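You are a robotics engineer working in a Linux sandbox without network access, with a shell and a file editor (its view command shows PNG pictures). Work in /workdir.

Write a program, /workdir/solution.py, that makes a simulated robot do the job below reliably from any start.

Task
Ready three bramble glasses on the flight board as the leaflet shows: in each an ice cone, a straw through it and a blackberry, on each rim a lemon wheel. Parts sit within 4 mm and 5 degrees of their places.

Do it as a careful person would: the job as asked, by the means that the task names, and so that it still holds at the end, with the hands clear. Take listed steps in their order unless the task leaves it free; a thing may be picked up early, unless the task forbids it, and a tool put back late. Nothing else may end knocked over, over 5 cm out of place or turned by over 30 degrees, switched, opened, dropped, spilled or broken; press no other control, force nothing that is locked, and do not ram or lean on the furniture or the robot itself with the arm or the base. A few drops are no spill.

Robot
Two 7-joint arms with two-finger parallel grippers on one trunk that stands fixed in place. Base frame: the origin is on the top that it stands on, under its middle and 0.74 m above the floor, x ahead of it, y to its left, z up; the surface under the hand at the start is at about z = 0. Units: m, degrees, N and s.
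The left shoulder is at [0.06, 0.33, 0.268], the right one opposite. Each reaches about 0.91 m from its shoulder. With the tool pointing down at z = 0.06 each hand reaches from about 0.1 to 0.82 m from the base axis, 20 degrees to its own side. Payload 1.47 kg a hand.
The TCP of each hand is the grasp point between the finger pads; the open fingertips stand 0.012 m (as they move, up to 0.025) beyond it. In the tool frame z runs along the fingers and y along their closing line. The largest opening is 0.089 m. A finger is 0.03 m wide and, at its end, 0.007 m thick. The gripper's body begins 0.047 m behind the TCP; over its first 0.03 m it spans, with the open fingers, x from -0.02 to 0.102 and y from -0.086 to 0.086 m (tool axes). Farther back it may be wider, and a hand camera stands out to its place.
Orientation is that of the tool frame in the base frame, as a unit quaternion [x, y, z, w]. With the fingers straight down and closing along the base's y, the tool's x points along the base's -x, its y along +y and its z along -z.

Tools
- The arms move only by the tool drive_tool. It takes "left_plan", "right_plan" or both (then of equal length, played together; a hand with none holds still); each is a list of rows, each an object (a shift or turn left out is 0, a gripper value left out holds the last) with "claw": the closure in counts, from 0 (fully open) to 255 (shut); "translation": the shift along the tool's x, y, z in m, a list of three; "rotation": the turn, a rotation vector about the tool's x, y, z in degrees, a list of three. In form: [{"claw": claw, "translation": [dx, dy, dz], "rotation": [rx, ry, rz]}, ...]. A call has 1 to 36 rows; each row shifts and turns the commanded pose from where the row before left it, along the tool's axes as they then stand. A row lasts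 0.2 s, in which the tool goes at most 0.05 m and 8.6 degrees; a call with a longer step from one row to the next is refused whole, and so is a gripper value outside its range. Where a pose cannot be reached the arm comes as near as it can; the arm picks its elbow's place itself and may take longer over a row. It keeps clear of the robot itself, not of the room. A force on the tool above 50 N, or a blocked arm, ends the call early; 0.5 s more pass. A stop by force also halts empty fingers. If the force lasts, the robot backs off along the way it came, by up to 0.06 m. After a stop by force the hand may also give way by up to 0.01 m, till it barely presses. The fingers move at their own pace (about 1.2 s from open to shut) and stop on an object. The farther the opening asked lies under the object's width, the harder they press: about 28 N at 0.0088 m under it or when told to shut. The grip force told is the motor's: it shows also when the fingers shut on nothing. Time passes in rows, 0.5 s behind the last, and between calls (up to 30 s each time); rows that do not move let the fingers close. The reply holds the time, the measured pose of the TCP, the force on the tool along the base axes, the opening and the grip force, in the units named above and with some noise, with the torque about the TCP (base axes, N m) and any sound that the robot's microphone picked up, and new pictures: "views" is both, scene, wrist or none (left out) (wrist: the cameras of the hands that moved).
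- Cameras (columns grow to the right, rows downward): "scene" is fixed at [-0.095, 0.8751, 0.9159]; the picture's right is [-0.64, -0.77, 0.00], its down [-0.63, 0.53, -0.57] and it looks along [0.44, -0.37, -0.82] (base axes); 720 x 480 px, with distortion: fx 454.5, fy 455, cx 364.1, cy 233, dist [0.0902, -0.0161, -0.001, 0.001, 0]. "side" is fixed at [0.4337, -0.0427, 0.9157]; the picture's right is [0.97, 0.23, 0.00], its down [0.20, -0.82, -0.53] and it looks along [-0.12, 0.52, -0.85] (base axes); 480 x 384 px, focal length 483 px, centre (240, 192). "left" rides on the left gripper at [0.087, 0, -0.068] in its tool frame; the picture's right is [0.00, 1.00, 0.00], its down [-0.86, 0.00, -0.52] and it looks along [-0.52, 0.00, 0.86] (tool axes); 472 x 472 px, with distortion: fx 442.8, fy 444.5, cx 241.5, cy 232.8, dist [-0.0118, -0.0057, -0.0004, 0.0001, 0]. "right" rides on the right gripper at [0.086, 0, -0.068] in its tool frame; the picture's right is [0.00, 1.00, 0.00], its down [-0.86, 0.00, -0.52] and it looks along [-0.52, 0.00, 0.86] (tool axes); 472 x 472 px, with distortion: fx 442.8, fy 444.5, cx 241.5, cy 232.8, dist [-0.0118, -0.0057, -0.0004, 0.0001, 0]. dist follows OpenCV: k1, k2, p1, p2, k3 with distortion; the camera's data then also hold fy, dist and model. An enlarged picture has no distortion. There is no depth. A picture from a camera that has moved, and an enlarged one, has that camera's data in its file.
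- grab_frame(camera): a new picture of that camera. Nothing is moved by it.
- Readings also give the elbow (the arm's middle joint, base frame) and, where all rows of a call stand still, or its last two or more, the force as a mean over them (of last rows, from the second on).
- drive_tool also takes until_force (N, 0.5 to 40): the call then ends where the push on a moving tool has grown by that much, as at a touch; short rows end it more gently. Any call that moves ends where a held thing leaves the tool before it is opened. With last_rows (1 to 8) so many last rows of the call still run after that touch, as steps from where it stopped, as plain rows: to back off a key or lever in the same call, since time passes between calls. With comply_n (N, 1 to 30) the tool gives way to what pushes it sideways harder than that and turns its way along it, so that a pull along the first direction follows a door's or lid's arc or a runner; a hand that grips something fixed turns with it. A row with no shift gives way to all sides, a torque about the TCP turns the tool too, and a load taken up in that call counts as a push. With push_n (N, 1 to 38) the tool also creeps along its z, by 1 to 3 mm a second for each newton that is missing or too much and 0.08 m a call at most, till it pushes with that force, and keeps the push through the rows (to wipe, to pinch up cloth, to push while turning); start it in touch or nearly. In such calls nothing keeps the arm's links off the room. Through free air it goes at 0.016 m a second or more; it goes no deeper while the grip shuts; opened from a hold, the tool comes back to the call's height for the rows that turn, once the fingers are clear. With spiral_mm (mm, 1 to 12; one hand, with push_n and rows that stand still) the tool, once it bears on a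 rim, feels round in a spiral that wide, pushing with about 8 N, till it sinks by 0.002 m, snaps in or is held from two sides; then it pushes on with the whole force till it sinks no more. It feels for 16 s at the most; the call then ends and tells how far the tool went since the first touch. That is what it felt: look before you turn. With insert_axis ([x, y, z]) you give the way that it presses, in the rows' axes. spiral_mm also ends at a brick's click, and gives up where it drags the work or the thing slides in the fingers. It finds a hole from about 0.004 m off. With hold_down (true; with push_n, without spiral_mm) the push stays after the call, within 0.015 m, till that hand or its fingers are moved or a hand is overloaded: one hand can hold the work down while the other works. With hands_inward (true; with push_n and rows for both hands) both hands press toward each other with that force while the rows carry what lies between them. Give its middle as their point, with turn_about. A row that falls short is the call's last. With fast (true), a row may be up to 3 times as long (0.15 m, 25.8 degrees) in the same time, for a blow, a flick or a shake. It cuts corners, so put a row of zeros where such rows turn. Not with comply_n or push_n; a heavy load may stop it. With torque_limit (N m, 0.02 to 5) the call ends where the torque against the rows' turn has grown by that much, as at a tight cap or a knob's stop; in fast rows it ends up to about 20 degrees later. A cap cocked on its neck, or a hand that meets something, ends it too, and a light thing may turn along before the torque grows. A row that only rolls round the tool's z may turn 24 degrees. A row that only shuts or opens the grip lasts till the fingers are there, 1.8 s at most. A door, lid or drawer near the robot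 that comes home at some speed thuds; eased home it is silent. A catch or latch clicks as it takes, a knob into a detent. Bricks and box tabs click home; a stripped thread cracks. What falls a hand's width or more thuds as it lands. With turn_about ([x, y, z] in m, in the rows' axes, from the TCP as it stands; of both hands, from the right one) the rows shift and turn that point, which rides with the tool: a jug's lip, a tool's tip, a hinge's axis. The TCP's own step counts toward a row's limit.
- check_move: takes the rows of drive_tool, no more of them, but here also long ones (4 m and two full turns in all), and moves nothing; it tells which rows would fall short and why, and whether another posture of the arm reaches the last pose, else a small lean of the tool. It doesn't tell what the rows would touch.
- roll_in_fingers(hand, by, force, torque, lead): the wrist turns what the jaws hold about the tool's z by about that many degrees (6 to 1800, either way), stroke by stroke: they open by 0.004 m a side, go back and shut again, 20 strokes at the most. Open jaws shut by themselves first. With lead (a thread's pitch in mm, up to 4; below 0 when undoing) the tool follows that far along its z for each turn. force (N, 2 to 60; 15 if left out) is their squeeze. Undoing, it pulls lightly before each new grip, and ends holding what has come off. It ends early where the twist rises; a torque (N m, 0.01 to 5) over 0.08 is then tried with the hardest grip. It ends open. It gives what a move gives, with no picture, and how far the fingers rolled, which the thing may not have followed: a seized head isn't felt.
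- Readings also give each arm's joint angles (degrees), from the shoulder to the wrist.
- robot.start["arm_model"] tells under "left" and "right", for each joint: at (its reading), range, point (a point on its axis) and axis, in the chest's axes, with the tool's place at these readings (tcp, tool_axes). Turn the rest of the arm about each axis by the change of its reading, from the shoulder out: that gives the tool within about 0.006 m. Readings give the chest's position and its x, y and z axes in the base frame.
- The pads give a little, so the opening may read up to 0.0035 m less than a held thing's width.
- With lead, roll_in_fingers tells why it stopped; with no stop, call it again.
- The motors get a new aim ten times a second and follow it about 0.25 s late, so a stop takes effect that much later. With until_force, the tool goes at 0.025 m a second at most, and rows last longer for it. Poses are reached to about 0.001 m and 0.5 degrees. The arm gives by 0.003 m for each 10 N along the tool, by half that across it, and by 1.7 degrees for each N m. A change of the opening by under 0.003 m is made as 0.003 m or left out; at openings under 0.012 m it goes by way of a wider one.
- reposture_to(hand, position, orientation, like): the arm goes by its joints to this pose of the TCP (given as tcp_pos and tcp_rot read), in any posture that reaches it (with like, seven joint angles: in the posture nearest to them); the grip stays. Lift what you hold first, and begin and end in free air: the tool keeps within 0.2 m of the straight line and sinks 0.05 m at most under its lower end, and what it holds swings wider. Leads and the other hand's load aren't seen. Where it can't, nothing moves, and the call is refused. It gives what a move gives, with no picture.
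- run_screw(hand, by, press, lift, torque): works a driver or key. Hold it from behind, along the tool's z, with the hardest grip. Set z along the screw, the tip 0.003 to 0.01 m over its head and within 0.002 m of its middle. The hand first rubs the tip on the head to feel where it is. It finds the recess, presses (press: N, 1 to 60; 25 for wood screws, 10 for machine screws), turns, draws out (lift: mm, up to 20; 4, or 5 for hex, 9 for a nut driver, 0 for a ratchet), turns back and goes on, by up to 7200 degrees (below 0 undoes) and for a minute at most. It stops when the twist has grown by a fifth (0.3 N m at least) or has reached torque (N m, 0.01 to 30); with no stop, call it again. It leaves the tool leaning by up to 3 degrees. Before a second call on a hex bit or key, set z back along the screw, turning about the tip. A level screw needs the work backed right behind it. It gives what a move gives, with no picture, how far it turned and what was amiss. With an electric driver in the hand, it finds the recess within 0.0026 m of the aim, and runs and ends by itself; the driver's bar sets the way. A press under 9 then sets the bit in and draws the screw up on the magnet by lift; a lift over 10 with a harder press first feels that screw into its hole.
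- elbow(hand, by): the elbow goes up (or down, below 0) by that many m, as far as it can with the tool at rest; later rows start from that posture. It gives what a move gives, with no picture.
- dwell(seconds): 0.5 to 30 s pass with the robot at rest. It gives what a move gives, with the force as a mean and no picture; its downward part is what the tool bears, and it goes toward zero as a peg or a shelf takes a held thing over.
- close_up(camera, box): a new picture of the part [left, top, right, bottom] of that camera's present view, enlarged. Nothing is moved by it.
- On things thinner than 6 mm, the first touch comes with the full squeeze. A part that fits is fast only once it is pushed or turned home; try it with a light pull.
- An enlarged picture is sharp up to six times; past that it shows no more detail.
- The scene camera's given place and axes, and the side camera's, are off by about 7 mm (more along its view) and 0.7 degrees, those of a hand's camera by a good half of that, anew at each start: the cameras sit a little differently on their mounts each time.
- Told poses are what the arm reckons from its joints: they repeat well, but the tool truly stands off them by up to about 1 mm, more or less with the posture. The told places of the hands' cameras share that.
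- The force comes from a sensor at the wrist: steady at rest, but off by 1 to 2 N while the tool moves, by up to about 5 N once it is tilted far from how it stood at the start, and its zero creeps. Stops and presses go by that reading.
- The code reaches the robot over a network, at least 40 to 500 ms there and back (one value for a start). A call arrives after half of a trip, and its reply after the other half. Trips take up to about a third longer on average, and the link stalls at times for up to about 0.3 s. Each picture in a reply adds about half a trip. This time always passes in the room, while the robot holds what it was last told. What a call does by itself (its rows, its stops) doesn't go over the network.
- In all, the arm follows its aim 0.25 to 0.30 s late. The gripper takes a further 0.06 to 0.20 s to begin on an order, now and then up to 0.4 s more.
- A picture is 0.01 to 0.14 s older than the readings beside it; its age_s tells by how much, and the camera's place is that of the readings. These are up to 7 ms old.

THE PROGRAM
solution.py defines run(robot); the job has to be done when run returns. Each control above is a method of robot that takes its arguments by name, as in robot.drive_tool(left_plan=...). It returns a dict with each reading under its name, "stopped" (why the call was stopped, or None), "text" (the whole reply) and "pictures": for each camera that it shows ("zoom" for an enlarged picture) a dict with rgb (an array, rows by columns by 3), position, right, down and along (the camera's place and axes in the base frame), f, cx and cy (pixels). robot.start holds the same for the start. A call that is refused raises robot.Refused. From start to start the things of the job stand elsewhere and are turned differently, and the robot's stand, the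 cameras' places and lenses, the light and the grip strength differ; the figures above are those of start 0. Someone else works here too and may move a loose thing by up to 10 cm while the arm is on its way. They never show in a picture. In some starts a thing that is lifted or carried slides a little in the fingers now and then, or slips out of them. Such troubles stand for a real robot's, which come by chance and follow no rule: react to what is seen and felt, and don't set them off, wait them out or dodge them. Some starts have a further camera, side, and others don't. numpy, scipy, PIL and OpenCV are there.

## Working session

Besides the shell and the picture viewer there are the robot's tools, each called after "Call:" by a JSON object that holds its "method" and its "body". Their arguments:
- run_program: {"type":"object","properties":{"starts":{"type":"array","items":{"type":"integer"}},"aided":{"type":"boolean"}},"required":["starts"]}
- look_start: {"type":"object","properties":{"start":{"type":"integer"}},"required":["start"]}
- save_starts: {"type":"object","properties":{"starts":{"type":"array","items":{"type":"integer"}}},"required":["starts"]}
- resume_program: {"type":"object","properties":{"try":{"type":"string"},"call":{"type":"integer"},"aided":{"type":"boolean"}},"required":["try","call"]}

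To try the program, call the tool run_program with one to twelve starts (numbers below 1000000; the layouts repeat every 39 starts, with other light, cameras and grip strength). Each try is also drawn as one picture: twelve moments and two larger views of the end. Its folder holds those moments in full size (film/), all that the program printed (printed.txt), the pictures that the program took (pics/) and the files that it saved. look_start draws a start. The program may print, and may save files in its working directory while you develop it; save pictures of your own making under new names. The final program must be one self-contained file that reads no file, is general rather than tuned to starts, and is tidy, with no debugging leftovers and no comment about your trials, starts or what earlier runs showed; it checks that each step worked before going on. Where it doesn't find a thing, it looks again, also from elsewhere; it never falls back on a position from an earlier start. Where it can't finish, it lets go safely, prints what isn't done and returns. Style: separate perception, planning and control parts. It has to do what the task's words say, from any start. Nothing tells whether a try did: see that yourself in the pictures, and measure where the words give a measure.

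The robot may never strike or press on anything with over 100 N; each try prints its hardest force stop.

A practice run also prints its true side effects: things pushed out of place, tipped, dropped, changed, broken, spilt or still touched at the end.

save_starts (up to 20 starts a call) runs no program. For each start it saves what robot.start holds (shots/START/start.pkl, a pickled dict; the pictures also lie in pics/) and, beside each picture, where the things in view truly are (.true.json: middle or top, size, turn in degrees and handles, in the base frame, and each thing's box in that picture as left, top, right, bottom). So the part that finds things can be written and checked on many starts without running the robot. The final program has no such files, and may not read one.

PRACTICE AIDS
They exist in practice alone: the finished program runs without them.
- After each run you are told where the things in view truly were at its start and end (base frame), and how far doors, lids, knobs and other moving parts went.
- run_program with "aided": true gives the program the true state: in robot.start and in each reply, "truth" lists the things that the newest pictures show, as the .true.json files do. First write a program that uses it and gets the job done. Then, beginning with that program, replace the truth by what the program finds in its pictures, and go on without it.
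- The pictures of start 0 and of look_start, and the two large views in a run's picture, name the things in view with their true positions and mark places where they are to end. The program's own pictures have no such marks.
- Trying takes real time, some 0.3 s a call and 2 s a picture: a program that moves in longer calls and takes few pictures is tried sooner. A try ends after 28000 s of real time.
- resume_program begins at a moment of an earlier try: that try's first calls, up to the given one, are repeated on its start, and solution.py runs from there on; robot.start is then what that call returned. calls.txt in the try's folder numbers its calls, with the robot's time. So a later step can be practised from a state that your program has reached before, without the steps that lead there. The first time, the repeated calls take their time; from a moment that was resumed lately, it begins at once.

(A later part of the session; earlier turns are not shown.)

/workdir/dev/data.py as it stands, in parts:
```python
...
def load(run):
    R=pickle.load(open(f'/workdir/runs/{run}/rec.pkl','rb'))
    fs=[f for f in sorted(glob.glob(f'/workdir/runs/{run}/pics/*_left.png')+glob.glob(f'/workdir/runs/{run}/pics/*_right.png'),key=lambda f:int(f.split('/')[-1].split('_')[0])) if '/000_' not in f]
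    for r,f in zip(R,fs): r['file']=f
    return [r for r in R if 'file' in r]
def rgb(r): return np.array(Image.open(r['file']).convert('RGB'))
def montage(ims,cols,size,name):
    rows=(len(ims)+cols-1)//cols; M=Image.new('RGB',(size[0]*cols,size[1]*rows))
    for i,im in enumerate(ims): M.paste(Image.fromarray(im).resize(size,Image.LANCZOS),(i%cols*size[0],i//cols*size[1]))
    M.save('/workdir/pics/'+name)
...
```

```bash
cd /workdir && cat parts/25_fallen.py; cat dev/debug.py dev/slip.py dev/plantest.py dev/t34.py dev/l.sh dev/s.sh dev/ed.py
```

```text
# ======================================================================================
# Perception: parts that have fallen
# ======================================================================================

def blurred(image, width):
    return np.where(np.isfinite(image), cv2.GaussianBlur(np.nan_to_num(image), (0, 0), width), np.nan)


def spots_in(image, width):
    """What is left of the image when all that is `width` pixels wide or more is taken away."""
    return image - cv2.morphologyEx(np.nan_to_num(image), cv2.MORPH_OPEN, np.ones((width, width), np.uint8))


def dark_spots(view, width, low, high):
    return ramp(spots_in(6 - view.channel("light"), width), low, high)


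def flanks(half_widths, heights):
    """Points on both sides of a part's axis."""
    return np.array([[0, side * y, z] for y, z in np.broadcast(half_widths, heights) for side in (-1, 1)])


def attitudes(tilts, step, turn=rot_y):
    return np.array([rot_z(yaw) @ turn(tilt) for tilt in np.radians(tilts)
                     for yaw in np.linspace(0, 2 * np.pi, int(360 / step * max(np.sin(tilt), 0.5)), False)])


@dataclass(frozen=True)
class Clue:
    """How a fallen part shows: `image` is high at the points `on` and low at each set of points in `off`."""
    kind: Kind
    image: callable
    on: np.ndarray
    off: tuple
    heights: tuple      # that its middle may have
    turns: np.ndarray   # that it may have


AXIS = np.linspace(-1, 1, 9)
CLUES = (
    Clue(GLASS, lambda view: blurred(dark_spots(view, 5, 0.02, 0.12), 3),
         np.vstack([flanks(0.035, 0.03 * AXIS - 0.015), circle(0.031, -0.04, 16)]),
         (np.vstack([flanks(0.048, 0.04 * AXIS), flanks(0.015, 0.012 + 0.015 * AXIS)]),), (0.039,), attitudes([87], 8)),
    Clue(CONE, lambda view: blurred(view.channel("pale"), 2), flanks(0.015 - 0.008 * AXIS, 0.046 * AXIS),
         (flanks(0.027 - 0.009 * AXIS, 0.055 * AXIS),), (0.02, 0.028, 0.036), attitudes([101], 8)),
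    Clue(STRAW, lambda view: blurred(spots_in(view.channel("purple"), 17), 2), 0.078 * AXIS[:, None] * UP,
         (np.array([-0.09 * UP, 0.09 * UP]),), np.arange(0.003, 0.13, 0.004), attitudes(np.arange(90, 0, -5), 3)),
    Clue(WHEEL, lambda view: blurred(view.channel("yellow"), 2), on_wheel(0.018, 12), (on_wheel(0.028, 8),),
         np.arange(0.012, 0.045, 0.004), attitudes([0, 20, 40], 15, rot_x)),
    Clue(WHEEL, lambda view: blurred(ramp(view.channel("light") - np.nanmedian(view.channel("light")), -0.2, 0.5), 1.5),
         np.vstack([on_wheel(0.017, 9, 0.003), on_wheel(0.009, 5, 0.003)]),
         (on_wheel(0.026, 12), [0, 0.003, -0.01] + 0.006 * AXIS[::2, None] * UP), (0.004, 0.009), attitudes([90], 10, rot_x)),
    Clue(BERRY, lambda view: blurred(dark_spots(view, 45, 0.3, 1.2), 1.5), circle(0.006, 0, 8), (circle(0.015, 0, 12),),
         np.arange(0.008, 0.036, 0.004), attitudes([0], 60)))

# How a part can rest on the bare table: which of its axes has what angle to the vertical, and its middle's height.
RESTS = {GLASS: ((2, 87, 0.0385),), CONE: ((2, 99.8, 0.0191),), STRAW: ((2, 90, STRAW_RADIUS),), BERRY: ((2, 0, 0.0085),),
         WHEEL: ((1, 0, WHEEL_THICKNESS / 2), (1, 90, WHEEL_RADIUS))}


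def least_fallen_quality(part):
    return {GLASS: 0.22, CONE: 0.38, STRAW: 0.5, WHEEL: 0.48 if part.lying else 0.3, BERRY: 0.45}[part.kind]


def search_fallen(clue, views, cells):
    """The poses that suit the clue best, well apart from each other."""
    images = [clue.image(view) for view in views]

    def mean_at(points):
        values = [np.nan_to_num(sample(image, view.project(points)), nan=0.1) for view, image in zip(views, images)]
        return (np.min(values, 0) + np.mean(values, 0)).mean(-1) / 2

    def score(turn):
        on, *off = (mean_at(middles[:, None] + points @ turn.T) for points in (clue.on, *clue.off))
        return on - np.max(off, 0) - (middles[:, 2] + (SOLIDS[clue.kind] @ turn[2]).min() < -0.004)

    layers = [np.c_[cells, np.full(len(cells), z)] for z in clue.heights]
    core = circle(np.abs(clue.on[:, :2]).max() / 2, 0, 4)
    middles = np.vstack([layer[mean_at(layer[:, None] + core) > 0.3 * (clue.kind is not GLASS) - 0.01] for layer in layers])
    middles = np.random.default_rng(0).permutation(middles)[:2000000 // len(clue.turns)]
    scores, found = np.array([score(turn) for turn in clue.turns]) if len(middles) else np.zeros(1), []
    while len(found) < 8 and scores.max() > 0.15:
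        turn, middle = np.unravel_index(scores.argmax(), scores.shape)
        found.append(Pose(middles[middle], clue.turns[turn]))
        scores[:, np.linalg.norm(middles - middles[middle], axis=1) < APART[clue.kind]] = 0
    return found


def fit_fallen(part, views):
    """Fits a part that may lie or lean in any way. A rest on the bare table is preferred if it fits as well."""
    kind, pose = part.kind, part.pose
    for share in (1, 0.5):
        turn = share * {STRAW: 0.03, WHEEL: 0.15, BERRY: 0.5}.get(kind, 0.07)
        swivels = [swivel(axis, turn) for axis in pose.rot.T[{WHEEL: [0, 2], BERRY: [2]}.get(kind, [0, 1])]]
        best = fit_outline(TRACES[kind], views, pose, on_table(0.002 * share) + [slide(UP, 0.003 * share)] + swivels, 5)
        pose = best.pose
    for index, angle, height in RESTS[kind]:
        axis = pose.rot[:, index]
        change = np.arccos(np.clip(axis[2], -1, 1)) - np.radians(angle if axis[2] > -0.7 else 180)
        if abs(change) < 0.4 and abs(pose.pos[2] - height) < 0.007:
            rest = Pose(at_height(pose.pos, height), matrix_of(change * unit(np.cross(axis, UP) + 1e-9)) @ pose.rot)
            fit = fit_standing(Part(kind, rest), views, 0.001)
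            best = fit if fit.quality > 0.85 * best.quality else best
    return best


def find_fallen(kind, views, grid, room):
    """The parts of one kind that seem to lie or lean on the grid, the plainest first."""
    cells = grid.places(np.argwhere(np.ones(grid.shape)))
    fits = [fit_fallen(Part(kind, pose), views) for clue in CLUES if clue.kind is kind
            for pose in search_fallen(clue, views, cells[room.admits(cells.T, 0.02)])]
    return [Part(kind, fit.pose) for fit in sorted(fits, key=lambda fit: -fit.quality)
            if fit.quality > 0.8 * least_fallen_quality(Part(kind, fit.pose)) and fit.shown > 0.5]


def with_slot(pose, views):
    """A wheel's pose, turned about its axis to where the pictures show the slot."""
    turns, contrast = rot_y(np.radians(np.arange(0.0, 360, 2))), 0
    for view in views:
        facing = unit(view.eye().pos - pose.pos) @ pose.rot[:, 1]
        strips = np.array([[[x, np.sign(facing) * WHEEL_THICKNESS / 2, -r] for r in np.linspace(0.003, 0.016, 10)]
                           for x in (-0.0045, -0.003, -0.0015, 0.0015, 0.003, 0.0045)])
        pixels = view.project(pose.apply(np.einsum("tij,srj->stri", turns, strips)))
        values = np.stack([sample(view.channel(name), pixels) for name in ("grey", "gold")], -1).reshape(3, 2, -1, 10, 2)
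        left, middle, right = np.nan_to_num(values.mean(1))
        contrast += abs(facing) * np.minimum(*(np.linalg.norm(middle - side, axis=2).mean(1) for side in (left, right)))
    return Pose(pose.pos, pose.rot @ turns[np.argmax(contrast)])

import pickle, sys, time, traceback
np.set_printoptions(precision=1,suppress=True,linewidth=200)
LOG=open('log.txt','w'); REC=[]; G={'n':0,'truth':[],'clock':0}
NAMES={'serving glass':GLASS,'ice cone':CONE,'purple straw':STRAW,'lemon wheel':WHEEL,'garnish blackberry':BERRY,'flight board':BOARD}
def say(*a): print('%4d'%G['n'],*a,file=LOG,flush=True)
def mm(v): return np.round(np.asarray(v,float)*1000,1)
def caller(k=2):
    f=sys._getframe(k); out=[]
    while f and len(out)<3:
        if f.f_code.co_name not in ('measured','sight','go_to_best','wrapped','<lambda>','<listcomp>','<genexpr>','traced'): out.append(f.f_code.co_name)
        f=f.f_back
    return out
_call=Rig.call
def call(self,control,**a):
    try: r=_call(self,control,**a)
    except Refusal as e: say('   refusal',control,str(e)[:90],caller()); raise
    except Dropped: G['n']+=1; say('   DROPPED',control,self.reply['stopped'][:40],mm(self.reply[G['job'].worker.hand.side+'_tcp_pos'])); raise
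    G['n']+=1; G['clock']=r.get('clock',G['clock'])
    if 'truth' in r and control=='grab_frame': G['truth']=r['truth']
    heard=[l for l in r['text'].split('\n') if 'heard' in l]
    if heard or (r['stopped'] and 'asked' not in r['stopped'] and 'it sank' not in r['stopped']): say('   !!',control,r['stopped'],heard,mm(self.reply[G['job'].worker.hand.side+'_tcp_pos']))
    if control=='check_move' and 'fall short' in r['text']: say('   short:',r['text'][:160].replace('\n',' '))
    return r
Rig.call=call
_view=Hand.view
def view(self):
    v=_view(self); v.truth=G['truth']; v.index=len(REC)
    REC.append(dict(side=self.side,n=G['n'],tag='/'.join(caller()),truth=v.truth,tool=(v.tool.pos,v.tool.rot),opening=v.opening,cam={k:x for k,x in self.rig.reply['pictures'][self.side].items() if k!='rgb'},q=self.posture,mount=self.camera.mount,wood=self.camera.wood,fits=[]))
    return v
Hand.view=view
def err(kind,pose,truth):
    c=[t for t in truth if NAMES.get(t['name']) is kind]
    if not c: return ''
    t=min(c,key=lambda t:np.linalg.norm(t['centre']-pose.pos))
    return 'ERR %s tilt %d'%(mm(pose.pos-t['centre']),t['tilt'])+(' yaw %.0f'%np.degrees(wrap(pose.yaw-np.radians(t['yaw']),np.pi)) if kind in(WHEEL,BERRY,BOARD) else '')
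def trace_fit(name):
    f=globals()[name]
    def traced(part,views,*a,**k):
        fit=f(part,views,*a,**k); who=caller()[0]; V=views if isinstance(views,list) else [views]
        if who not in ('plain_in_all','calibrate','find_standing','find_fallen','fit_fallen') and V:
            REC[V[-1].index]['fits'].append((name,part.kind.name,(part.pose.pos,part.pose.rot),(fit.pose.pos,fit.pose.rot),fit.quality))
            say('  v%d %s %s %s q %.2f sh %.2f%s moved %s tilt %.1f'%(V[-1].index,who,name[4:],part.kind.name,fit.quality,fit.shown,'' if fit.confirms(part.kind) else ' UNCONFIRMED',mm(fit.pose.pos-part.pos),np.degrees(fit.pose.tilt)),err(part.kind,fit.pose,V[-1].truth))
        return fit
    globals()[name]=traced
for name in [n for n in list(globals()) if n.startswith('fit_') and n!='fit_outline']: trace_fit(name)
def trace(cls,name,after=None,before=None):
    if not hasattr(cls,name): return
    f=getattr(cls,name)
    def wrapped(self,*a,**k):
        if before: say(*before(self,*a,**k))
        try: r=f(self,*a,**k)
        except Setback as e: say('  SETBACK in',name,type(e).__name__,e); raise
        if after: say(*after(self,r,*a,**k))
        return r
    setattr(cls,name,wrapped)
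_next=Job.next_step
def next_step(self):
    r=_next(self)
    if r and r!=G.get('step'): say('==',r[0].name,r[1].index,'t=%d'%G['clock'])
    G['step']=r; return r
Job.next_step=next_step
trace(Job,'review',before=lambda s:('== review t=%d'%G['clock'],))
trace(Scout,'examine',after=lambda s,r,p:('  EXAMINED',r,mm(p.pos),'tilt %.0f'%np.degrees(p.pose.tilt),'lying' if p.lying else ''))
trace(Handler,'set_down',after=lambda s,r,sp:('  SETDOWN',mm(s.scene.stock[-1].pos),'tilt %.0f'%np.degrees(s.scene.stock[-1].pose.tilt)))
_jrun=Job.run
def jrun(self):
    try: _jrun(self)
    except Exception: say('Error',traceback.format_exc()); print(traceback.format_exc()[-600:]); raise
Job.run=jrun
for name in ('take','put','insert'): trace(Handler,name)
trace(Job,'check'); trace(Job,'bring')
trace(Handler,'shift_cone',before=lambda s,st,shift,e=None:('  SHIFT',mm(shift),'again' if e else '','skews',mm(s.skews)))
trace(Hand,'settle_finely',after=lambda s,r,p,rot,d:('  fine %.2f'%((s.pos-p)@d*1000),mm(s.pos-p)))
trace(Scout,'inspect',after=lambda s,r,st,kinds:('  MISFIT',*['%s %s %.0f'%(k.name,mm(s.scene.misfit(st.parts[k],st)[0]),np.degrees(s.scene.misfit(st.parts[k],st)[1])) for k in kinds],'UNSEEN '+str([p.kind.name for p in r]) if r else ''))
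trace(Scout,'find_board_again',after=lambda s,r:('board again',mm(s.scene.board.pos)))
def lost(s,r,k,*a,**kw):
    T={}
    for r in REC[-6:]:
        for t in r['truth']:
            if NAMES.get(t['name']) is k: T[tuple(t['centre'])]=t
    return ('TRUE',k.name,['%s %d'%(mm(t['centre']).round().astype(int),t['tilt']) for t in T.values()])
trace(Job,'search',after=lost)
trace(Scout,'orient',after=lambda s,r:('ORIENT',s.hand.side,mm(s.hand.camera.mount)))
trace(Arm,'park',after=lambda s,r:('park',s.hand.side,mm(s.hand.pos)))
_flat=flat_of
def flat_of(t,w,l):
    r=_flat(t,w,l); say('  flat %.1f lean %.0f'%(np.degrees(r),np.degrees(l)),np.round(w*1000,2).tolist()); return r
trace(Worker,'effort',after=lambda s,r,p,*a:('  eff',s.hand.side,'%.1f'%r) if caller(3)[0] in ('assign',) else ('',))
trace(Job,'garnish_effort',after=lambda s,r,d:('effort %.1f %.1f'%(d,r),))
trace(Scout,'take_stock',after=lambda s,r,k,*a,**kw:('stock',k.name,[mm(p.pos).round().tolist() for p in s.scene.stocked(k)]))
trace(Scout,'survey',after=lambda s,r:('room %.2f %.2f %.2f'%(s.room.wall_y,s.room.back_x,s.room.clutter_y),'mount',mm(s.hand.camera.mount)))
trace(Hand,'close_on',after=lambda s,r,*a:('  closed %.1f mm %.1f N lean %.0f'%(s.opening*1000,s.squeeze,np.degrees(np.arcsin(-s.rot[2,0]))),))
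trace(Hand,'close_gently',after=lambda s,r,*a:('  closed %.1f mm %.1f N lean %.0f t=%d'%(s.opening*1000,s.squeeze,np.degrees(np.arcsin(-s.rot[2,0])),G['clock']),))
trace(Hand,'bearing_side',after=lambda s,r,*a:('  side',(r*100).round(),'toolx',(s.rot[:,0]*100).round()))
trace(Hand,'move',after=lambda s,r,*a,**k:('   moved',mm(s.pos),s.reading('wrist_force'),mm(s.reading('moment'))) if caller(3)[0]=='bearing_side' else ('',))
trace(Hand,'feel_toward',after=lambda s,r,p,*a,**k:('  feel',r,mm(s.pos-p),s.reading('wrist_force'),'lean %.0f'%np.degrees(np.arcsin(-s.rot[2,0]))))
trace(Arm,'travel',after=lambda s,r,*a,**k:('  travel cost %.1f'%r.cost,caller(3)[0]) if r.cost>3 else ('',))
_say=say
def say(*a):
    if a!=('',): _say(*a)
_init=Job.__init__
def init(self,robot): _init(self,robot); G['job']=self
Job.__init__=init
_run=run
def run(robot):
    try: _run(robot)
    except Exception: say(traceback.format_exc()); print(traceback.format_exc()[-600:])
    finally:
        j=G['job']; say('UNDONE',j.undone()) if j.undone() else 0; pickle.dump(REC,open('rec.pkl','wb')); say('end t=%d cpu %d'%(G['clock'],time.process_time()))
        if j.scene.board: pickle.dump(dict(board=(j.scene.board.pos,j.scene.board.pose.yaw),direction=j.scene.direction),open('end.pkl','wb'))
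        T={}
        for r in REC[-8:]:
            for t in r['truth']: T[t['name'],tuple(t['centre'])]=t
        b=[t for t in T.values() if t['name']=='flight board']
        if b and j.scene.board:
            b=b[0]; yaw=np.radians(b['yaw']); yaw+=np.pi*(np.cos(yaw-j.scene.board.pose.yaw-j.scene.direction)<0)
            for kind in KINDS:
                out=[]
                for i in (-1,0,1):
                    f=Target(kind,b['centre']+i*SEAT_PITCH*heading(yaw),yaw).poses()[0]; c=[t for t in T.values() if NAMES.get(t['name']) is kind]
                    t=min(c,key=lambda t:np.linalg.norm(t['centre']-f.pos),default=None)
                    out.append('none' if t is None else '%s %d'%(mm(t['centre']-f.pos).round().astype(int),t['tilt'])+('/%.0f'%np.degrees(wrap(np.radians(t['yaw'])-f.yaw,np.pi)) if kind in(WHEEL,BERRY) else ''))
                say('FINAL',kind.name.ljust(12),*out)

DROP={STRAW:(1,3),WHEEL:(1,3),BERRY:(1,)}
_put=Handler.put; G['puts']=Counter()
def put(self,station):
    k=self.load.kind; G['puts'][k]+=1; hand=self.hand
    if G['puts'][k] in DROP.get(k,()):
        rng=np.random.default_rng(int(hand.pos[0]*1e5)); p=hand.pos; d=at_height(station.seat-p,0); d*=rng.uniform(.15,.4)
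        q=at_height(p,max(p[2],{STRAW:.31,CONE:.24,GLASS:.22}.get(k,.21)))
        rows=hand.rows_through([(q,hand.rot),(q+d,hand.rot)],.12); rows[-3]['claw']=Hand.claw(self.grip.wide)
        say('DROP test',k.name,mm(q+d)); hand.drive(rows+[{}]*8); raise Dropped
    return _put(self,station)
Handler.put=put
import sys,time,os; os.chdir('/workdir'); sys.path.insert(0,'dev')
import sol; from sol import *; from lay import truth; import pickle
NAMES={'serving glass':GLASS,'ice cone':CONE,'purple straw':STRAW,'lemon wheel':WHEEL,'garnish blackberry':BERRY}
rng=np.random.default_rng(int(os.environ.get('SEED',0)))
def room_of(T,r):
    cy=np.mean([t['centre'][1] for t in T['ice cone']]); r.wall_y=cy+.71
    fx=max(max(t['centre'][0] for t in T['lemon wheel']),max(t['centre'][0] for t in T['garnish blackberry']))+.05
    r.back_x=fx+.17; r.free_x[:]=r.back_x; r.free_x[(r.YS>cy+.04)&(r.YS<cy+.48)]=fx; r.free_x[r.YS<cy-.2]=fx
    r.clutter_y=min(t['centre'][1] for t in T['purple straw'])-.06
class FH(Hand):
    def __init__(s,rig,side): s.side=side; s.camera=Camera(); s.q=np.radians(rig.reply[side+'_joint angles']); s.o=FULL_OPENING
    pos=property(lambda s:link_frames(s.side,s.q)[0][6]); rot=property(lambda s:link_frames(s.side,s.q)[1][6]); posture=property(lambda s:s.q); opening=property(lambda s:s.o)
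    def reposture(s,q): s.q=q
    def can_reach(s,p): return True
    def move(s,pos,rot=None,speed=0):
        s.q=follow(s.side,s.q[None],pos[None],(s.rot if rot is None else rot)[None],4)[-1,0]
        if joint_margin(s.q)<0: EV.append('LIMIT')
    def settle_finely(s,p,r,d): s.move(p,r)
    def feel_toward(s,p,*a): s.move(p); return False
    def set_opening(s,o): s.o=o; return o
    def view(s): return V(s.pose)
class V:
    def __init__(s,t): s.tool=t
    def among(s,p): return s
sol.Hand=FH
Handler.sight=lambda *a:True; Handler.learn_skew=lambda *a:None
def sl(s,v):
    s.held=Pose(s.held.pos+rng.normal(0,.0004,3),s.held.rot); s.load.pose=v.tool@s.held
Handler.sight_load=sl
def close(s,g): s.hand.o=np.mean(g.holds); return True
Handler.close=close
def lower(s,t): s.hand.move(t.pos,t.rot); EV.append('%s%d'%(s.hand.side[0],round(np.degrees(np.arcsin(-t.rot[2,0]))))); return True
Handler.lower=lower
sol.fit_gripped=lambda p,v:Fit(p.pose,1,1,[]); sol.flat_of=lambda t,w,l:(EV.append('f30') if l>.3 else 0,rng.uniform(-.26,.26))[1]
def inspect(s,st,kinds):
    side=s.scene.yaw+kinds[-1].bearing; sides=(side-1.1,side+1.1) if kinds[-1].offset else (None,None)
    n=len(s.look_twice(at_height(st.seat,.11),.22,(.45,.3,.6),sides))
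    if n<2: EV.append('VIEWS%d'%n)
    return []
Scout.inspect=inspect
def orient(s):
    n=len(s.look_round_board()); s.oriented=True
    if n<4: EV.append('orient%d'%n)
Scout.orient=orient
def survey(s):
    room_of(T,s.room); b=T['flight board'][0]; s.scene.set_board(Part(BOARD,standing(b['centre'],np.radians(b['yaw']))))
    s.scene.stock=[Part(k,standing(t['centre'],np.radians(t['yaw']))) for n,k in NAMES.items() for t in T[n]]; orient(s)
Scout.survey=survey
Job.true_cone=lambda s,st:s.worker.handler.shift_cone(st,.001*heading(rng.uniform(0,6.3)))
Job.let_berry_down=lambda s,st:s.worker.handler.shift_cone(st,.001*heading(s.scene.yaw+BERRY.bearing+np.pi+CONE_FLAT))
Scout.take_stock=lambda *a:None
_rec=Job.recover
def rec(s,k,sb,*a):
    import traceback; EV.append('<%s:%s>'%(s.worker.hand.side[0],[f.name for f in traceback.extract_tb(sb.__traceback__) if f.name not in('install','attempt','travel','go_to_best','<lambda>')][:2])); _rec(s,k,sb,*a)
Job.recover=rec
_ins=Job.install
def ins(s,k,st):
    if st is s.scene.stations[0]: EV.append('|')
    _ins(s,k,st)
Job.install=ins
class R:
    Refused=KeyError
for s in map(int,sys.argv[1:]):
    T=truth(s); R.start=pickle.load(open(f'shots/{s}/start.pkl','rb')); EV=[]; t0=time.time()
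    try: Job(R).run()
    except Exception as e: import traceback; EV.append('CRASH '+traceback.format_exc()[-300:])
    print(s,' '.join(EV).replace("'",''),'%ds'%(time.time()-t0),flush=True)
from data import *
run=sys.argv[1]
R=load(run); cam=Camera(); cam.wood=R[8]['wood']; cam.mount=R[0]['mount']
room=Room(); V=[view(r,cam) for r in R[:16] if 'find_wall' in r['tag'] or 'sweep' in r['tag']]; room.measure(V)
print(room.wall_y,room.back_x); print([(round(y,2),round(x,3)) for y,x in zip(room.YS[::10].tolist(),room.free_x[::10].tolist()) if -.5<y<.6])
for r in R:
    if r['n'] in range(840,853) or r['n'] in range(1880,1890) or r['n'] in range(1414,1424):
        c,rad=arm_balls(r['side'],r['q'][None],hand_balls(.05)); k=np.argmax(c[0,:,1]+rad); print(r['n'],np.degrees(r['q']).round(),'elbow',link_frames(r['side'],r['q'])[0][3],'maxy',(c[0,k,1]+rad[k]).round(3))
#!/bin/bash
# notable events only
for d in "$@"; do for r in /workdir/runs/$d*; do echo "## $(basename $r)"; python3 - $r/log.txt <<'P'
import sys,re
out=''; cur=''; ev=[]
def flush():
    global out,ev
    if ev: out+='\n'+cur+' '+' '.join(ev[:7])+(' ...%d more'%(len(ev)-7) if len(ev)>7 else '')
    ev=[]
worst={}; last=''
for l in open(sys.argv[1]):
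    n,l=l[:5].strip(),re.sub(r'\s+',' ',l[5:].strip()).replace('[ ','[').replace(' ]',']')
    if l.startswith('=='): flush(); cur=n+' '+re.sub(r' t=.*','',l[3:])+':'; mis=0
    elif l.startswith('FINAL'):
        flush()
        v=[[float(x) for x in m.split()] for m in re.findall(r'\[([^\]]*)\]',l)]
        bad=len(v)<3 or any(sum(x*x for x in a)**.5>3.2 for a in v) or ('berry' not in l and any(abs(int(x))>4 for m in re.findall(r'\] (\d+)/?(-?\d+)?',l) for x in m if x))
        if bad: out+='\n'+l
    elif l.startswith('end'): flush(); out+='\n'+l
    elif l.startswith('MISFIT'):
        mis+=1
        if mis>1 and 'berry' not in l or mis>2 or 'UNSEEN' in l: ev.append('redo'+re.sub(r'MISFIT [a-z ]+','',l))
    elif re.match(r'SETBACK in (bring|check|insert|set_down|search)|SETDOWN|EXAMINED|!!|DROP|.*Error|UNDONE|board again|TRUE',l):
        if l!=last or True: ev.append('<'+n+' '+l.replace('SETBACK in ','').replace('Setback ','').replace('Missing ','').replace(' was not found',' n/f')[:110 if l.startswith('TRUE') else 60]+'>')
        last=l
flush()
print(out.strip('\n'))
P
done; done
#!/bin/bash
# s.sh RUN FROM TO
awk -v a=$2 -v b=$3 '$1+0>=a && $1+0<=b' /workdir/runs/$1/log.txt | sed -E 's/ +/ /g; s/\[ /[/g; s/ \]/]/g; s/ tilt 0\.0//; s/ tilt 0$//; s/ sh 1\.00//; s/(sight_load|standing) //; s/ice cone/cone/; s/lemon wheel/wheel/; s/blackberry/berry/; s/UNCONFIRMED/UNC/' | cut -c1-${4:-130}
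def sub(path,a,b,n=1):
    path='/workdir/'+path; s=open(path).read(); assert s.count(a)>=1,(path,a); open(path,'w').write(s.replace(a,b,n))
def between(path,a,b,new):
    path='/workdir/'+path; s=open(path).read(); i=s.index(a); j=s.index(b,i+1) if b else len(s); open(path,'w').write(s[:i]+new+s[j:])
```

```bash
cd /workdir && cat dev/data.py dev/lay.py dev/build.py; ls runs | tail -12; dev/l.sh 055 | cut -c1-420
```

```text
import sys,glob,pickle; sys.path.insert(0,'/workdir/dev')
import numpy as np, cv2
from PIL import Image
import os
if os.path.exists("/workdir/pics/m1.png"): os.remove("/workdir/pics/m1.png")
def load(run):
    R=pickle.load(open(f'/workdir/runs/{run}/rec.pkl','rb'))
    fs=[f for f in sorted(glob.glob(f'/workdir/runs/{run}/pics/*_left.png')+glob.glob(f'/workdir/runs/{run}/pics/*_right.png'),key=lambda f:int(f.split('/')[-1].split('_')[0])) if '/000_' not in f]
    for r,f in zip(R,fs): r['file']=f
    return [r for r in R if 'file' in r]
def rgb(r): return np.array(Image.open(r['file']).convert('RGB'))
def montage(ims,cols,size,name):
    rows=(len(ims)+cols-1)//cols; M=Image.new('RGB',(size[0]*cols,size[1]*rows))
    for i,im in enumerate(ims): M.paste(Image.fromarray(im).resize(size,Image.LANCZOS),(i%cols*size[0],i//cols*size[1]))
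    M.save('/workdir/pics/'+name)
from sol import *
np.set_printoptions(precision=2,suppress=True,linewidth=170)
NAMES={'serving glass':GLASS,'ice cone':CONE,'purple straw':STRAW,'lemon wheel':WHEEL,'garnish blackberry':BERRY}
RUNS=['014_start1','016_start35','016_start2','016_start4','016_start7','025_start6','025_start12','025_start22','025_start42']
def view(r,cam):
    v=View(cam,{**r['cam'],'rgb':rgb(r)},Pose(*r['tool']),r['opening']); v.rec=r; return v
def truths(views,kind):
    out=[]
    for v in views:
        for t in v.rec['truth']:
            if (NAMES.get(t['name']) is kind or t['name']==kind) and not any(level_distance(t['centre'],o['centre'])<.005 for o in out): out.append(t)
    return out
def crop(v,p,half,size=120):
    c=v.project(np.array(p)); h=half/v.pixel_size(np.array(p)); k=size/(2*h)
    return cv2.warpAffine(v.rgb*np.where(v.seen>0,1,.5)[...,None].astype(np.float32),np.array([[k,0,size/2-k*c[0]],[0,k,size/2-k*c[1]]]),(size,size),flags=cv2.INTER_CUBIC).clip(0,255).astype(np.uint8)
def overlay(fit,v,half,size=240):
    im=crop(v,fit.pose.pos if not fit.matches else fit.pose.apply(np.concatenate([t.points for t,_,_ in fit.matches]).mean(0)),half,size)
    p=fit.pose.pos if not fit.matches else fit.pose.apply(np.concatenate([t.points for t,_,_ in fit.matches]).mean(0))
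    c=v.project(p); k=size/(2*half/v.pixel_size(p))
    for t,px,w in fit.matches:
        if t.view is v:
            for a in (v.project(fit.pose.apply(t.points))-c)*k+size/2:
                if 0<=a[0]<size-1 and 0<=a[1]<size-1: im[int(round(a[1])),int(round(a[0]))]=(0,255,0); im[int(round(a[1])),min(int(round(a[0]))+1,size-1)]=(0,255,0)
    return im
import pickle,json,glob,numpy as np,cv2
def truth(s):
    th={}
    for f in glob.glob(f'shots/{s%39}/pics/*.true.json'):
        for t in json.load(open(f))['things']:
            th[(t['name'],tuple(t['centre']))]=t
    out={}
    for (n,c),t in th.items(): out.setdefault(n,[]).append(t)
    return out
if __name__=='__main__':
    ims=[]
    for s in range(39):
        T=truth(s); im=np.full((150,300,3),255,np.uint8); S=200
        P=lambda x,y:(int((1.03-y)*S),int((0.65-x)*S))
        for y in (.33,-.33): cv2.circle(im,P(.06,y),13,(0,0,0),-1)
        b=T['flight board'][0]; a=np.radians(b['yaw']); c=np.array(b['centre'][:2]); e=np.array([np.cos(a),np.sin(a)]); n=np.array([-e[1],e[0]])
        cv2.fillPoly(im,[np.array([P(*(c+i*.165*e+j*.055*n)) for i,j in ((1,1),(1,-1),(-1,-1),(-1,1))])],(40,80,140))
        for k,col,r in (('serving glass',(255,150,0),8),('ice cone',(150,150,150),6),('purple straw',(200,0,200),2),('lemon wheel',(0,200,255),4),('garnish blackberry',(0,0,0),2)):
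            for t in T.get(k,[]): cv2.circle(im,P(*t['centre'][:2]),r,col,-1)
        cv2.putText(im,str(s),(250,20),0,.6,(0,0,255),2); cv2.rectangle(im,(0,0),(299,149),(0,0,0))
        ims.append(im)
        R=[c+i*.11*e for i in (-1,0,1)]
        dl=lambda p:np.hypot(p[0]-.06,p[1]-.33); dr=lambda p:np.hypot(p[0]-.06,p[1]+.33)
        f=lambda L,d:'%.2f-%.2f'%(min(map(d,L)),max(map(d,L)))
        g=lambda k:[t['centre'] for t in T[k]]
        if s in (0,4,6,7,17,18,19,20,21,23,26,30,34,35,36,38): print(s,'board L',f(R,dl),'R',f(R,dr),'glass L',f(g('serving glass'),dl),'cone L',f(g('ice cone'),dl),'straw L',f(g('purple straw'),dl),'R',f(g('purple straw'),dr),[k for k in T if len(T[k])!=3 and k!='flight board'])
    ims+= [ims[0]*0]*3
    cv2.imwrite('dev/v.png',np.vstack([np.hstack(ims[i:i+6]) for i in range(0,42,6)]))
import glob,sys
src=''.join(open(f).read() for f in sorted(glob.glob('/workdir/parts/*.py')))
open('/workdir/dev/sol.py','w').write(src)
extra=''.join('\n'+open(f).read() for f in sys.argv[1:])
open('/workdir/solution.py','w').write(src.rstrip('\n')+'\n'+extra)
052_start17
052_start26
052_start3
052_start34
053_start34
054_start0
054_start1
054_start8
054_start9
055_start0
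055_start34
056_start34
## 055_start0
408 straw -1: <430 DROP test straw [387.5 282.9 310.]> <431 !! drive_tool None ['heard: thud'] [387.5 282.4 310.1]> <431 bring Dropped a part has slipped out of the fingers> <441 EXAMINED True [370.7 302.5 12.8] tilt 87 lying> <449 EXAMINED False [385.7 272.5 16.] tilt 90 lying> <453 TRUE straw ['[371 303 15] 90', '[470 192 88] 0', '[515 192 88] 0']> redo[-0.7 -0.3 -0.5] 1 ice cone [-0.2 0.1 -0.3] 0
511 straw 0: <532 DROP test straw [424.5 309. 310.]> <533 !! drive_tool None ['heard: thud'] [424.9 309.8 310.1]> <533 bring Dropped a part has slipped out of the fingers> <543 EXAMINED True [370.8 302.9 14.4] tilt 90 lying> <547 EXAMINED True [418.7 371.4 11.6] tilt 84 lying> <547 TRUE straw ['[371 303 15] 90', '[298 499 106] 0', '[419 371 11] 96']> redo[1.5 -0.1 -0.1] 0 straw [-0.8 0.6 0.] 0 UNSEEN ['straw'] ...11 
730 straw 1: <730 bring NoWay the arm finds no way there> <732 bring NoWay the arm finds no way there> <734 bring NoWay the arm finds no way there> <736 bring NoWay the arm finds no way there> <738 bring NoWay the arm finds no way there> <740 bring NoWay the arm finds no way there> <742 bring NoWay the arm finds no way there> ...4 more
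752 lemon wheel -1: <775 DROP test lemon wheel [434.8 550.3 210.]> <776 !! drive_tool None ['heard: thud'] [434.6 550.5 209.3]> <776 bring Dropped a part has slipped out of the fingers> <786 EXAMINED True [372.8 554.6 3.5] tilt 90 lying> <790 TRUE lemon wheel ['[443 650 32] 0', '[464 610 32] 0', '[373 555 4] 90']>
830 lemon wheel 0: <852 DROP test lemon wheel [364.2 624.8 210.]> <853 !! drive_tool None ['heard: thud'] [363.8 624.5 209.4]> <853 bring Dropped a part has slipped out of the fingers> <863 EXAMINED True [372.9 554.6 3.5] tilt 90 lying> <867 EXAMINED True [393.5 633.6 21.] tilt 2> <867 TRUE lemon wheel ['[394 633 21] 0', '[258 506 105] 3', '[373 555 4] 90']>
909 lemon wheel 1: <1180 SETDOWN [280. 820. 21.] tilt 15>
1216 blackberry -1: <1266 DROP test blackberry [402.1 495. 210.]> <1267 !! drive_tool None ['heard: thud'] [401.6 494.6 208.8]> <1267 bring Dropped a part has slipped out of the fingers> <1273 TRUE blackberry ['[459 494 13] 0', '[459 448 13] 0', '[459 402 13] 0', '[459 494 104] 0', '[527 484 8] 62']>
1385 blackberry 0: redo[0. -0.7 -0.2] 0 blackberry [-0.5 -0.3 -2.] 15
1477 blackberry 1: <1494 bring a blackberry n/f> <1501 TRUE blackberry ['[527 484 8] 62', '[323 506 86] 25', '[247 586 83] 19']>
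1598 review: redo[0.2 -0.7 -0.3] 0 straw [0.9 1.4 -0.5] 1 lemon wheel [0.2 -0.1 0.2] 1 redo[0.6 -0.1 -0.5] 0 lemon wheel [0.4 -0.3 -0.2] 1 <1613 UNDONE ['the straw of seat 3 is missing']>
end t=1940 cpu 111
FINAL straw [-1 1 0] 0 [0 1 0] 180 [75 -79 0] 180
## 055_start34
460 straw -1: <480 DROP test straw [250.8 -214.7 310.]> <481 bring Dropped a part has slipped out of the fingers> <491 EXAMINED True [311.2 -321.6 86.8] tilt 4> <495 EXAMINED True [351.5 -305. 87.5] tilt 0> <499 TRUE straw ['[310 -323 88] 4', '[350 -306 88] 0', '[393 -292 88] 0']>
544 straw 0: <567 DROP test straw [270.9 -117.5 310.]> <568 bring Dropped a part has slipped out of the fingers> <569 !! drive_tool None ['heard: thud'] [351.4 -302.6 278.5]> <576 EXAMINED False [394.5 -289.9 82.9] tilt 1> <580 TRUE straw ['[41 164 106] 0', '[350 -306 173] 0', '[393 -292 88] 0', '[350 -305 88] 0']> redo[1.3 -1.1 -0.2] 0 ice cone [0.2 -1.1 0.6] 0 redo[0.8 -0.5 -0.9] 1 ice cone [0.2 0.6 0.2] 0 ...1 mor
682 straw 1: redo[1.2 0.6 -0.7] 0 ice cone [0. -0.1 0.2] 0
754 lemon wheel -1: <779 DROP test lemon wheel [296.9 151.8 210.]> <780 !! drive_tool None ['heard: thud'] [296.4 152. 210.]> <780 bring Dropped a part has slipped out of the fingers> <790 EXAMINED True [449.3 235.1 32.3] tilt 4> <794 EXAMINED True [448.5 189.6 32.6] tilt 4> <798 EXAMINED True [425.4 156.2 25.1] tilt 72> <798 TRUE lemon wheel ['[449 235 32] 0', '[449 190 32] 0', '[425 155 25] 72']> ...3 more
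852 lemon wheel 0: <905 SETDOWN [240. -60. 21.] tilt 15> <925 DROP test lemon wheel [199.1 7.1 210.]> <926 !! drive_tool None ['heard: thud'] [199.6 7.5 209.6]> <926 bring Dropped a part has slipped out of the fingers> <939 EXAMINED True [200.9 -35.5 3.5] tilt 90 lying> <951 EXAMINED False [403.8 71. 3.5] tilt 90 lying> <955 TRUE lemon wheel ['[9 138 105] 3', '[449 190 32] 0', '[200 -36 4] 90']>
1001 lemon wheel 1: <1105 bring Dropped a part has slipped out of the fingers> <1106 !! drive_tool None ['heard: thud'] [204.3 -44.3 118.]> <1115 EXAMINED True [200.5 -34.8 3.5] tilt 90 lying> <1115 TRUE lemon wheel ['[9 138 105] 3', '[120 141 105] 3', '[200 -36 4] 90', '[200 -36 94] 90', '[200 -35 4] 90']> <1208 bring Dropped a part has slipped out of the fingers> <1258 EXAMINED False [337. -209. 30.1] tilt 35> <126
1386 blackberry -1: <1401 bring a blackberry n/f> <1418 !! reposture_to stopped (left hand): the arm was blocked (up> <1418 EXAMINED False [0.7 213.6 8.5] tilt 0> <1433 EXAMINED False [308.2 125.6 8.5] tilt 0> <1437 EXAMINED False [418.3 62. 11.2] tilt 0> <1441 EXAMINED False [421.6 61.4 8.5] tilt 0> <1451 EXAMINED False [638.3 297. 46.9] tilt 0> ...29 more
1834 blackberry 0: <1834 bring NoWay the arm finds no way there> <1836 bring NoWay the arm finds no way there> <1838 bring NoWay the arm finds no way there> <1840 bring NoWay the arm finds no way there> <1842 bring NoWay the arm finds no way there> <1844 bring NoWay the arm finds no way there> <1846 bring NoWay the arm finds no way there> ...4 more
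1856 blackberry 1: <1856 bring NoWay the arm finds no way there> <1858 bring NoWay the arm finds no way there> <1860 bring NoWay the arm finds no way there> <1862 bring NoWay the arm finds no way there> <1864 bring NoWay the arm finds no way there> <1866 bring NoWay the arm finds no way there> <1868 bring NoWay the arm finds no way there> ...4 more
1878 review: <1883 !! reposture_to stopped (left hand): the arm was blocked (up> redo[-0. 0.2 -0.] 0 straw [0.5 -0.1 -0.8] 1 lemon wheel [0.8 -0.6 -0.] 1 redo[-0. -0.1 0.6] 0 straw [2. 0.3 -0.5] 1 <1902 UNDONE ['the ice cone of seat 1 is not seen to be in its pla>
end t=2683 cpu 317
FINAL ice cone [-1 2 0] 0 [2 2 0] 0 [1 -5 0] 0
FINAL straw [0 2 0] 0 [3 1 0] 0 [1 -6 -1] 2
FINAL lemon wheel [-107 -5 0] 3/1 [3 -2 0] 3/1 [2 -1 0] 3/-0
FINAL blackberry [148 -132 -72] 0/27 [-110 -4 -18] 28/2 [0 0 -18] 28/2
```

```bash
cd /workdir && grep -n -E "==|MISFIT|SHIFT|SETBACK|!!|eff |stock|closed" runs/055_start34/log.txt | sed -E 's/ +/ /g; s/\[ /[/g' | awk -F: '{print $2 $3}' | awk '$1>=1384 && $1<=1836' | cut -c1-150 | head -90
```

```text
1386 stock lemon wheel []
1386 == blackberry -1 t=1962
1386 eff left 8.2
1386 eff right inf
1401 SETBACK in take Missing a blackberry was not found
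1401 SETBACK in bring Missing a blackberry was not found
1418 !! reposture_to stopped (left hand) the arm was blocked (upper arm on something outside); the commanded pose is now the measured one [] [16.4 171
1418 SETBACK in travel Setback the left arm was stopped stopped (left hand)
1451 SETBACK in travel NoWay the arm finds no way there
1451 SETBACK in travel NoWay the arm finds no way there
1475 stock blackberry [[436.0, -28.0, 13.0], [427.0, 17.0, 13.0], [567.0, 293.0, 13.0]]
1475 eff left 8.7
1475 eff right inf
1508 closed 22.4 mm 0.8 N lean -15 t=2130
1512 !! drive_tool None ['heard thud'] [358.5 44.6 209.8]
1512 SETBACK in bring Dropped a part has slipped out of the fingers
1547 SETBACK in travel NoWay the arm finds no way there
1547 SETBACK in travel NoWay the arm finds no way there
1580 stock blackberry [[436.0, -29.0, 14.0], [420.0, 64.0, 13.0], [60.0, 58.0, 9.0]]
1580 eff left inf
1580 eff right inf
1580 eff left inf
1580 eff right inf
1580 SETBACK in bring NoWay the arm finds no way there
1582 eff left inf
1582 eff right inf
1582 eff left inf
1582 eff right inf
1582 SETBACK in bring NoWay the arm finds no way there
1584 eff left 8.8
1584 eff right inf
1591 SETBACK in take Missing a blackberry was not found
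1591 SETBACK in bring Missing a blackberry was not found
1676 stock blackberry [[436.0, -29.0, 13.0], [59.0, 59.0, 9.0], [435.0, 55.0, 13.0]]
1676 eff left inf
1676 eff right inf
1676 eff left inf
1676 eff right inf
1676 SETBACK in bring NoWay the arm finds no way there
1678 eff left inf
1678 eff right inf
1678 eff left inf
1678 eff right inf
1678 SETBACK in bring NoWay the arm finds no way there
1680 eff left 8.3
1680 eff right inf
1691 SETBACK in take Missing a blackberry was not found
1691 SETBACK in bring Missing a blackberry was not found
1760 stock blackberry [[437.0, -28.0, 13.0], [60.0, 59.0, 9.0]]
1760 eff left inf
1760 eff right inf
1760 eff left inf
1760 eff right inf
1760 SETBACK in bring NoWay the arm finds no way there
1762 eff left inf
1762 eff right inf
1762 eff left inf
1762 eff right inf
1762 SETBACK in bring NoWay the arm finds no way there
1764 eff left 8.3
1764 eff right inf
1785 closed 22.7 mm 0.5 N lean -15 t=2532
1814 MISFIT ice cone [1.1 1.5 1.1] 0 blackberry [0.7 0.3 7.1] 30 
1814 SHIFT [0.1 -1.2 0. ] skews [-0.2 -0.4 -0.6 -0.8 -0.6 -0.5]
1826 closed 3.5 mm 20.8 N lean 0
1834 MISFIT ice cone [0.6 -4.3 0.4] 0 blackberry [-0.9 -0.3 -17.5] 30 
1834 == blackberry 0 t=2597
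1834 eff left inf
1834 eff right inf
1834 SETBACK in bring NoWay the arm finds no way there
1836 eff left inf
1836 eff right inf
1836 SETBACK in bring NoWay the arm finds no way there
```

```bash
cd /workdir && dev/s.sh 055_start34 1386 1420 170; dev/s.sh 055_start34 1584 1592 170;  dev/s.sh 055_start34 1680 1692 170; dev/s.sh 055_start34 1764 1786 170; grep -n "stock black" runs/055_start34/log.txt | head -2
```

```text
1386 v312 examine fallen wheel q 0.07 UNC moved [1.2 6.5 -5.1] tilt 26.3 ERR [-19.1 -5.1 -84.7] tilt 26 yaw -21
1386 EXAMINED False [316.9 -232.1 13.3] tilt 76 
1386 stock wheel []
1386 TRUE wheel ['[9 138 105] 3', '[120 141 105] 3', '[131 -166 89] 26', '[232 -306 226] 43', '[185 -346 382] 63', '[415 -326 235] 63', '[291 -239 98] 26', '[336 -227 98]
1386 == berry -1 t=1962
1386 eff left 8.2
1386 eff right inf
1389 travel cost 8.2 approach
1393 v313 approach berry q 0.57 moved [-0.4 0.3 0.] ERR [-0.5 0.7 0.] tilt 0 yaw -1
1397 v314 approach berry q 0.27 UNC moved [0.1 -1.2 0.] ERR [-0.4 0.5 0.] tilt 0 yaw 1
1401 feel True [-0.3 0.1 20.8] [-1.3 0.9 0.3] lean -15
1401 SETBACK in take Missing a berry was not found
1401 SETBACK in bring Missing a berry was not found
1407 v316 find_loose berry q 0.63 moved [0. 0.1 0.] ERR [0.1 0.9 0.] tilt 0 yaw 4
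1407 v316 find_loose berry q 0.62 moved [0.1 0.1 0.] ERR [0.4 1.2 0.] tilt 0 yaw 8
1416 travel cost 3.3 look_at
1418 !! reposture_to stopped (left hand): the arm was blocked (upper arm on something outside); the commanded pose is now the measured one [] [16.4 171.7 277.9]
1418 SETBACK in travel Setback the left arm was stopped: stopped (left hand): the arm was blocked (upper arm on something outside); the commanded pose is now the measured
1418 EXAMINED False [0.7 213.6 8.5] tilt 0 
1584 eff left 8.8
1584 eff right inf
1587 travel cost 8.8 approach
1591 v378 approach berry q 0.22 UNC moved [3.4 -4.5 0.] ERR [3.8 -1.9 0.] tilt 0 yaw 61
1591 SETBACK in take Missing a berry was not found
1591 SETBACK in bring Missing a berry was not found
1680 eff left 8.3
1680 eff right inf
1683 travel cost 8.3 approach
1687 v415 approach berry q 0.27 UNC moved [-5.1 -3.3 0.] ERR [10.6 -10.6 0.] tilt 0 yaw -50
1691 v416 approach berry q 0.33 UNC moved [-4.1 -1. 0.] ERR [11.5 -8.3 0.] tilt 0 yaw -51
1691 SETBACK in take Missing a berry was not found
1691 SETBACK in bring Missing a berry was not found
1764 eff left 8.3
1764 eff right inf
1768 travel cost 8.3 approach
1772 v447 approach berry q 0.69 moved [-0.4 -0.4 0.] ERR [0.4 0. 0.] tilt 0 yaw -3
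1776 v448 approach berry q 0.55 moved [0.3 0.4 0.] ERR [0.6 0.4 0.] tilt 0 yaw -3
1780 feel False [-0.4 0.1 0.5] [-0.1 -1.9 -0.3] lean -15
1785 closed 22.7 mm 0.5 N lean -15 t=2532
1786 v449 take gripped berry q 0.42 sh 0.86 moved [0.2 0.2 -0.] ERR [0.9 0.6 -0.] tilt 0 yaw -2
23:  98 stock blackberry [[436.0, -29.0, 13.0], [428.0, 16.0, 13.0], [419.0, 61.0, 13.0]]
519:1475 stock blackberry [[436.0, -28.0, 13.0], [427.0, 17.0, 13.0], [567.0, 293.0, 13.0]]
```

```bash
cd /workdir && python3 dev/build.py dev/debug.py && cd dev && python3 -c "
from data import *
R=load('055_start34')
montage([rgb(R[i]) for i in (313,314,378,447)],4,(360,360),'m1.png')
"
```

```text
(no output)
```

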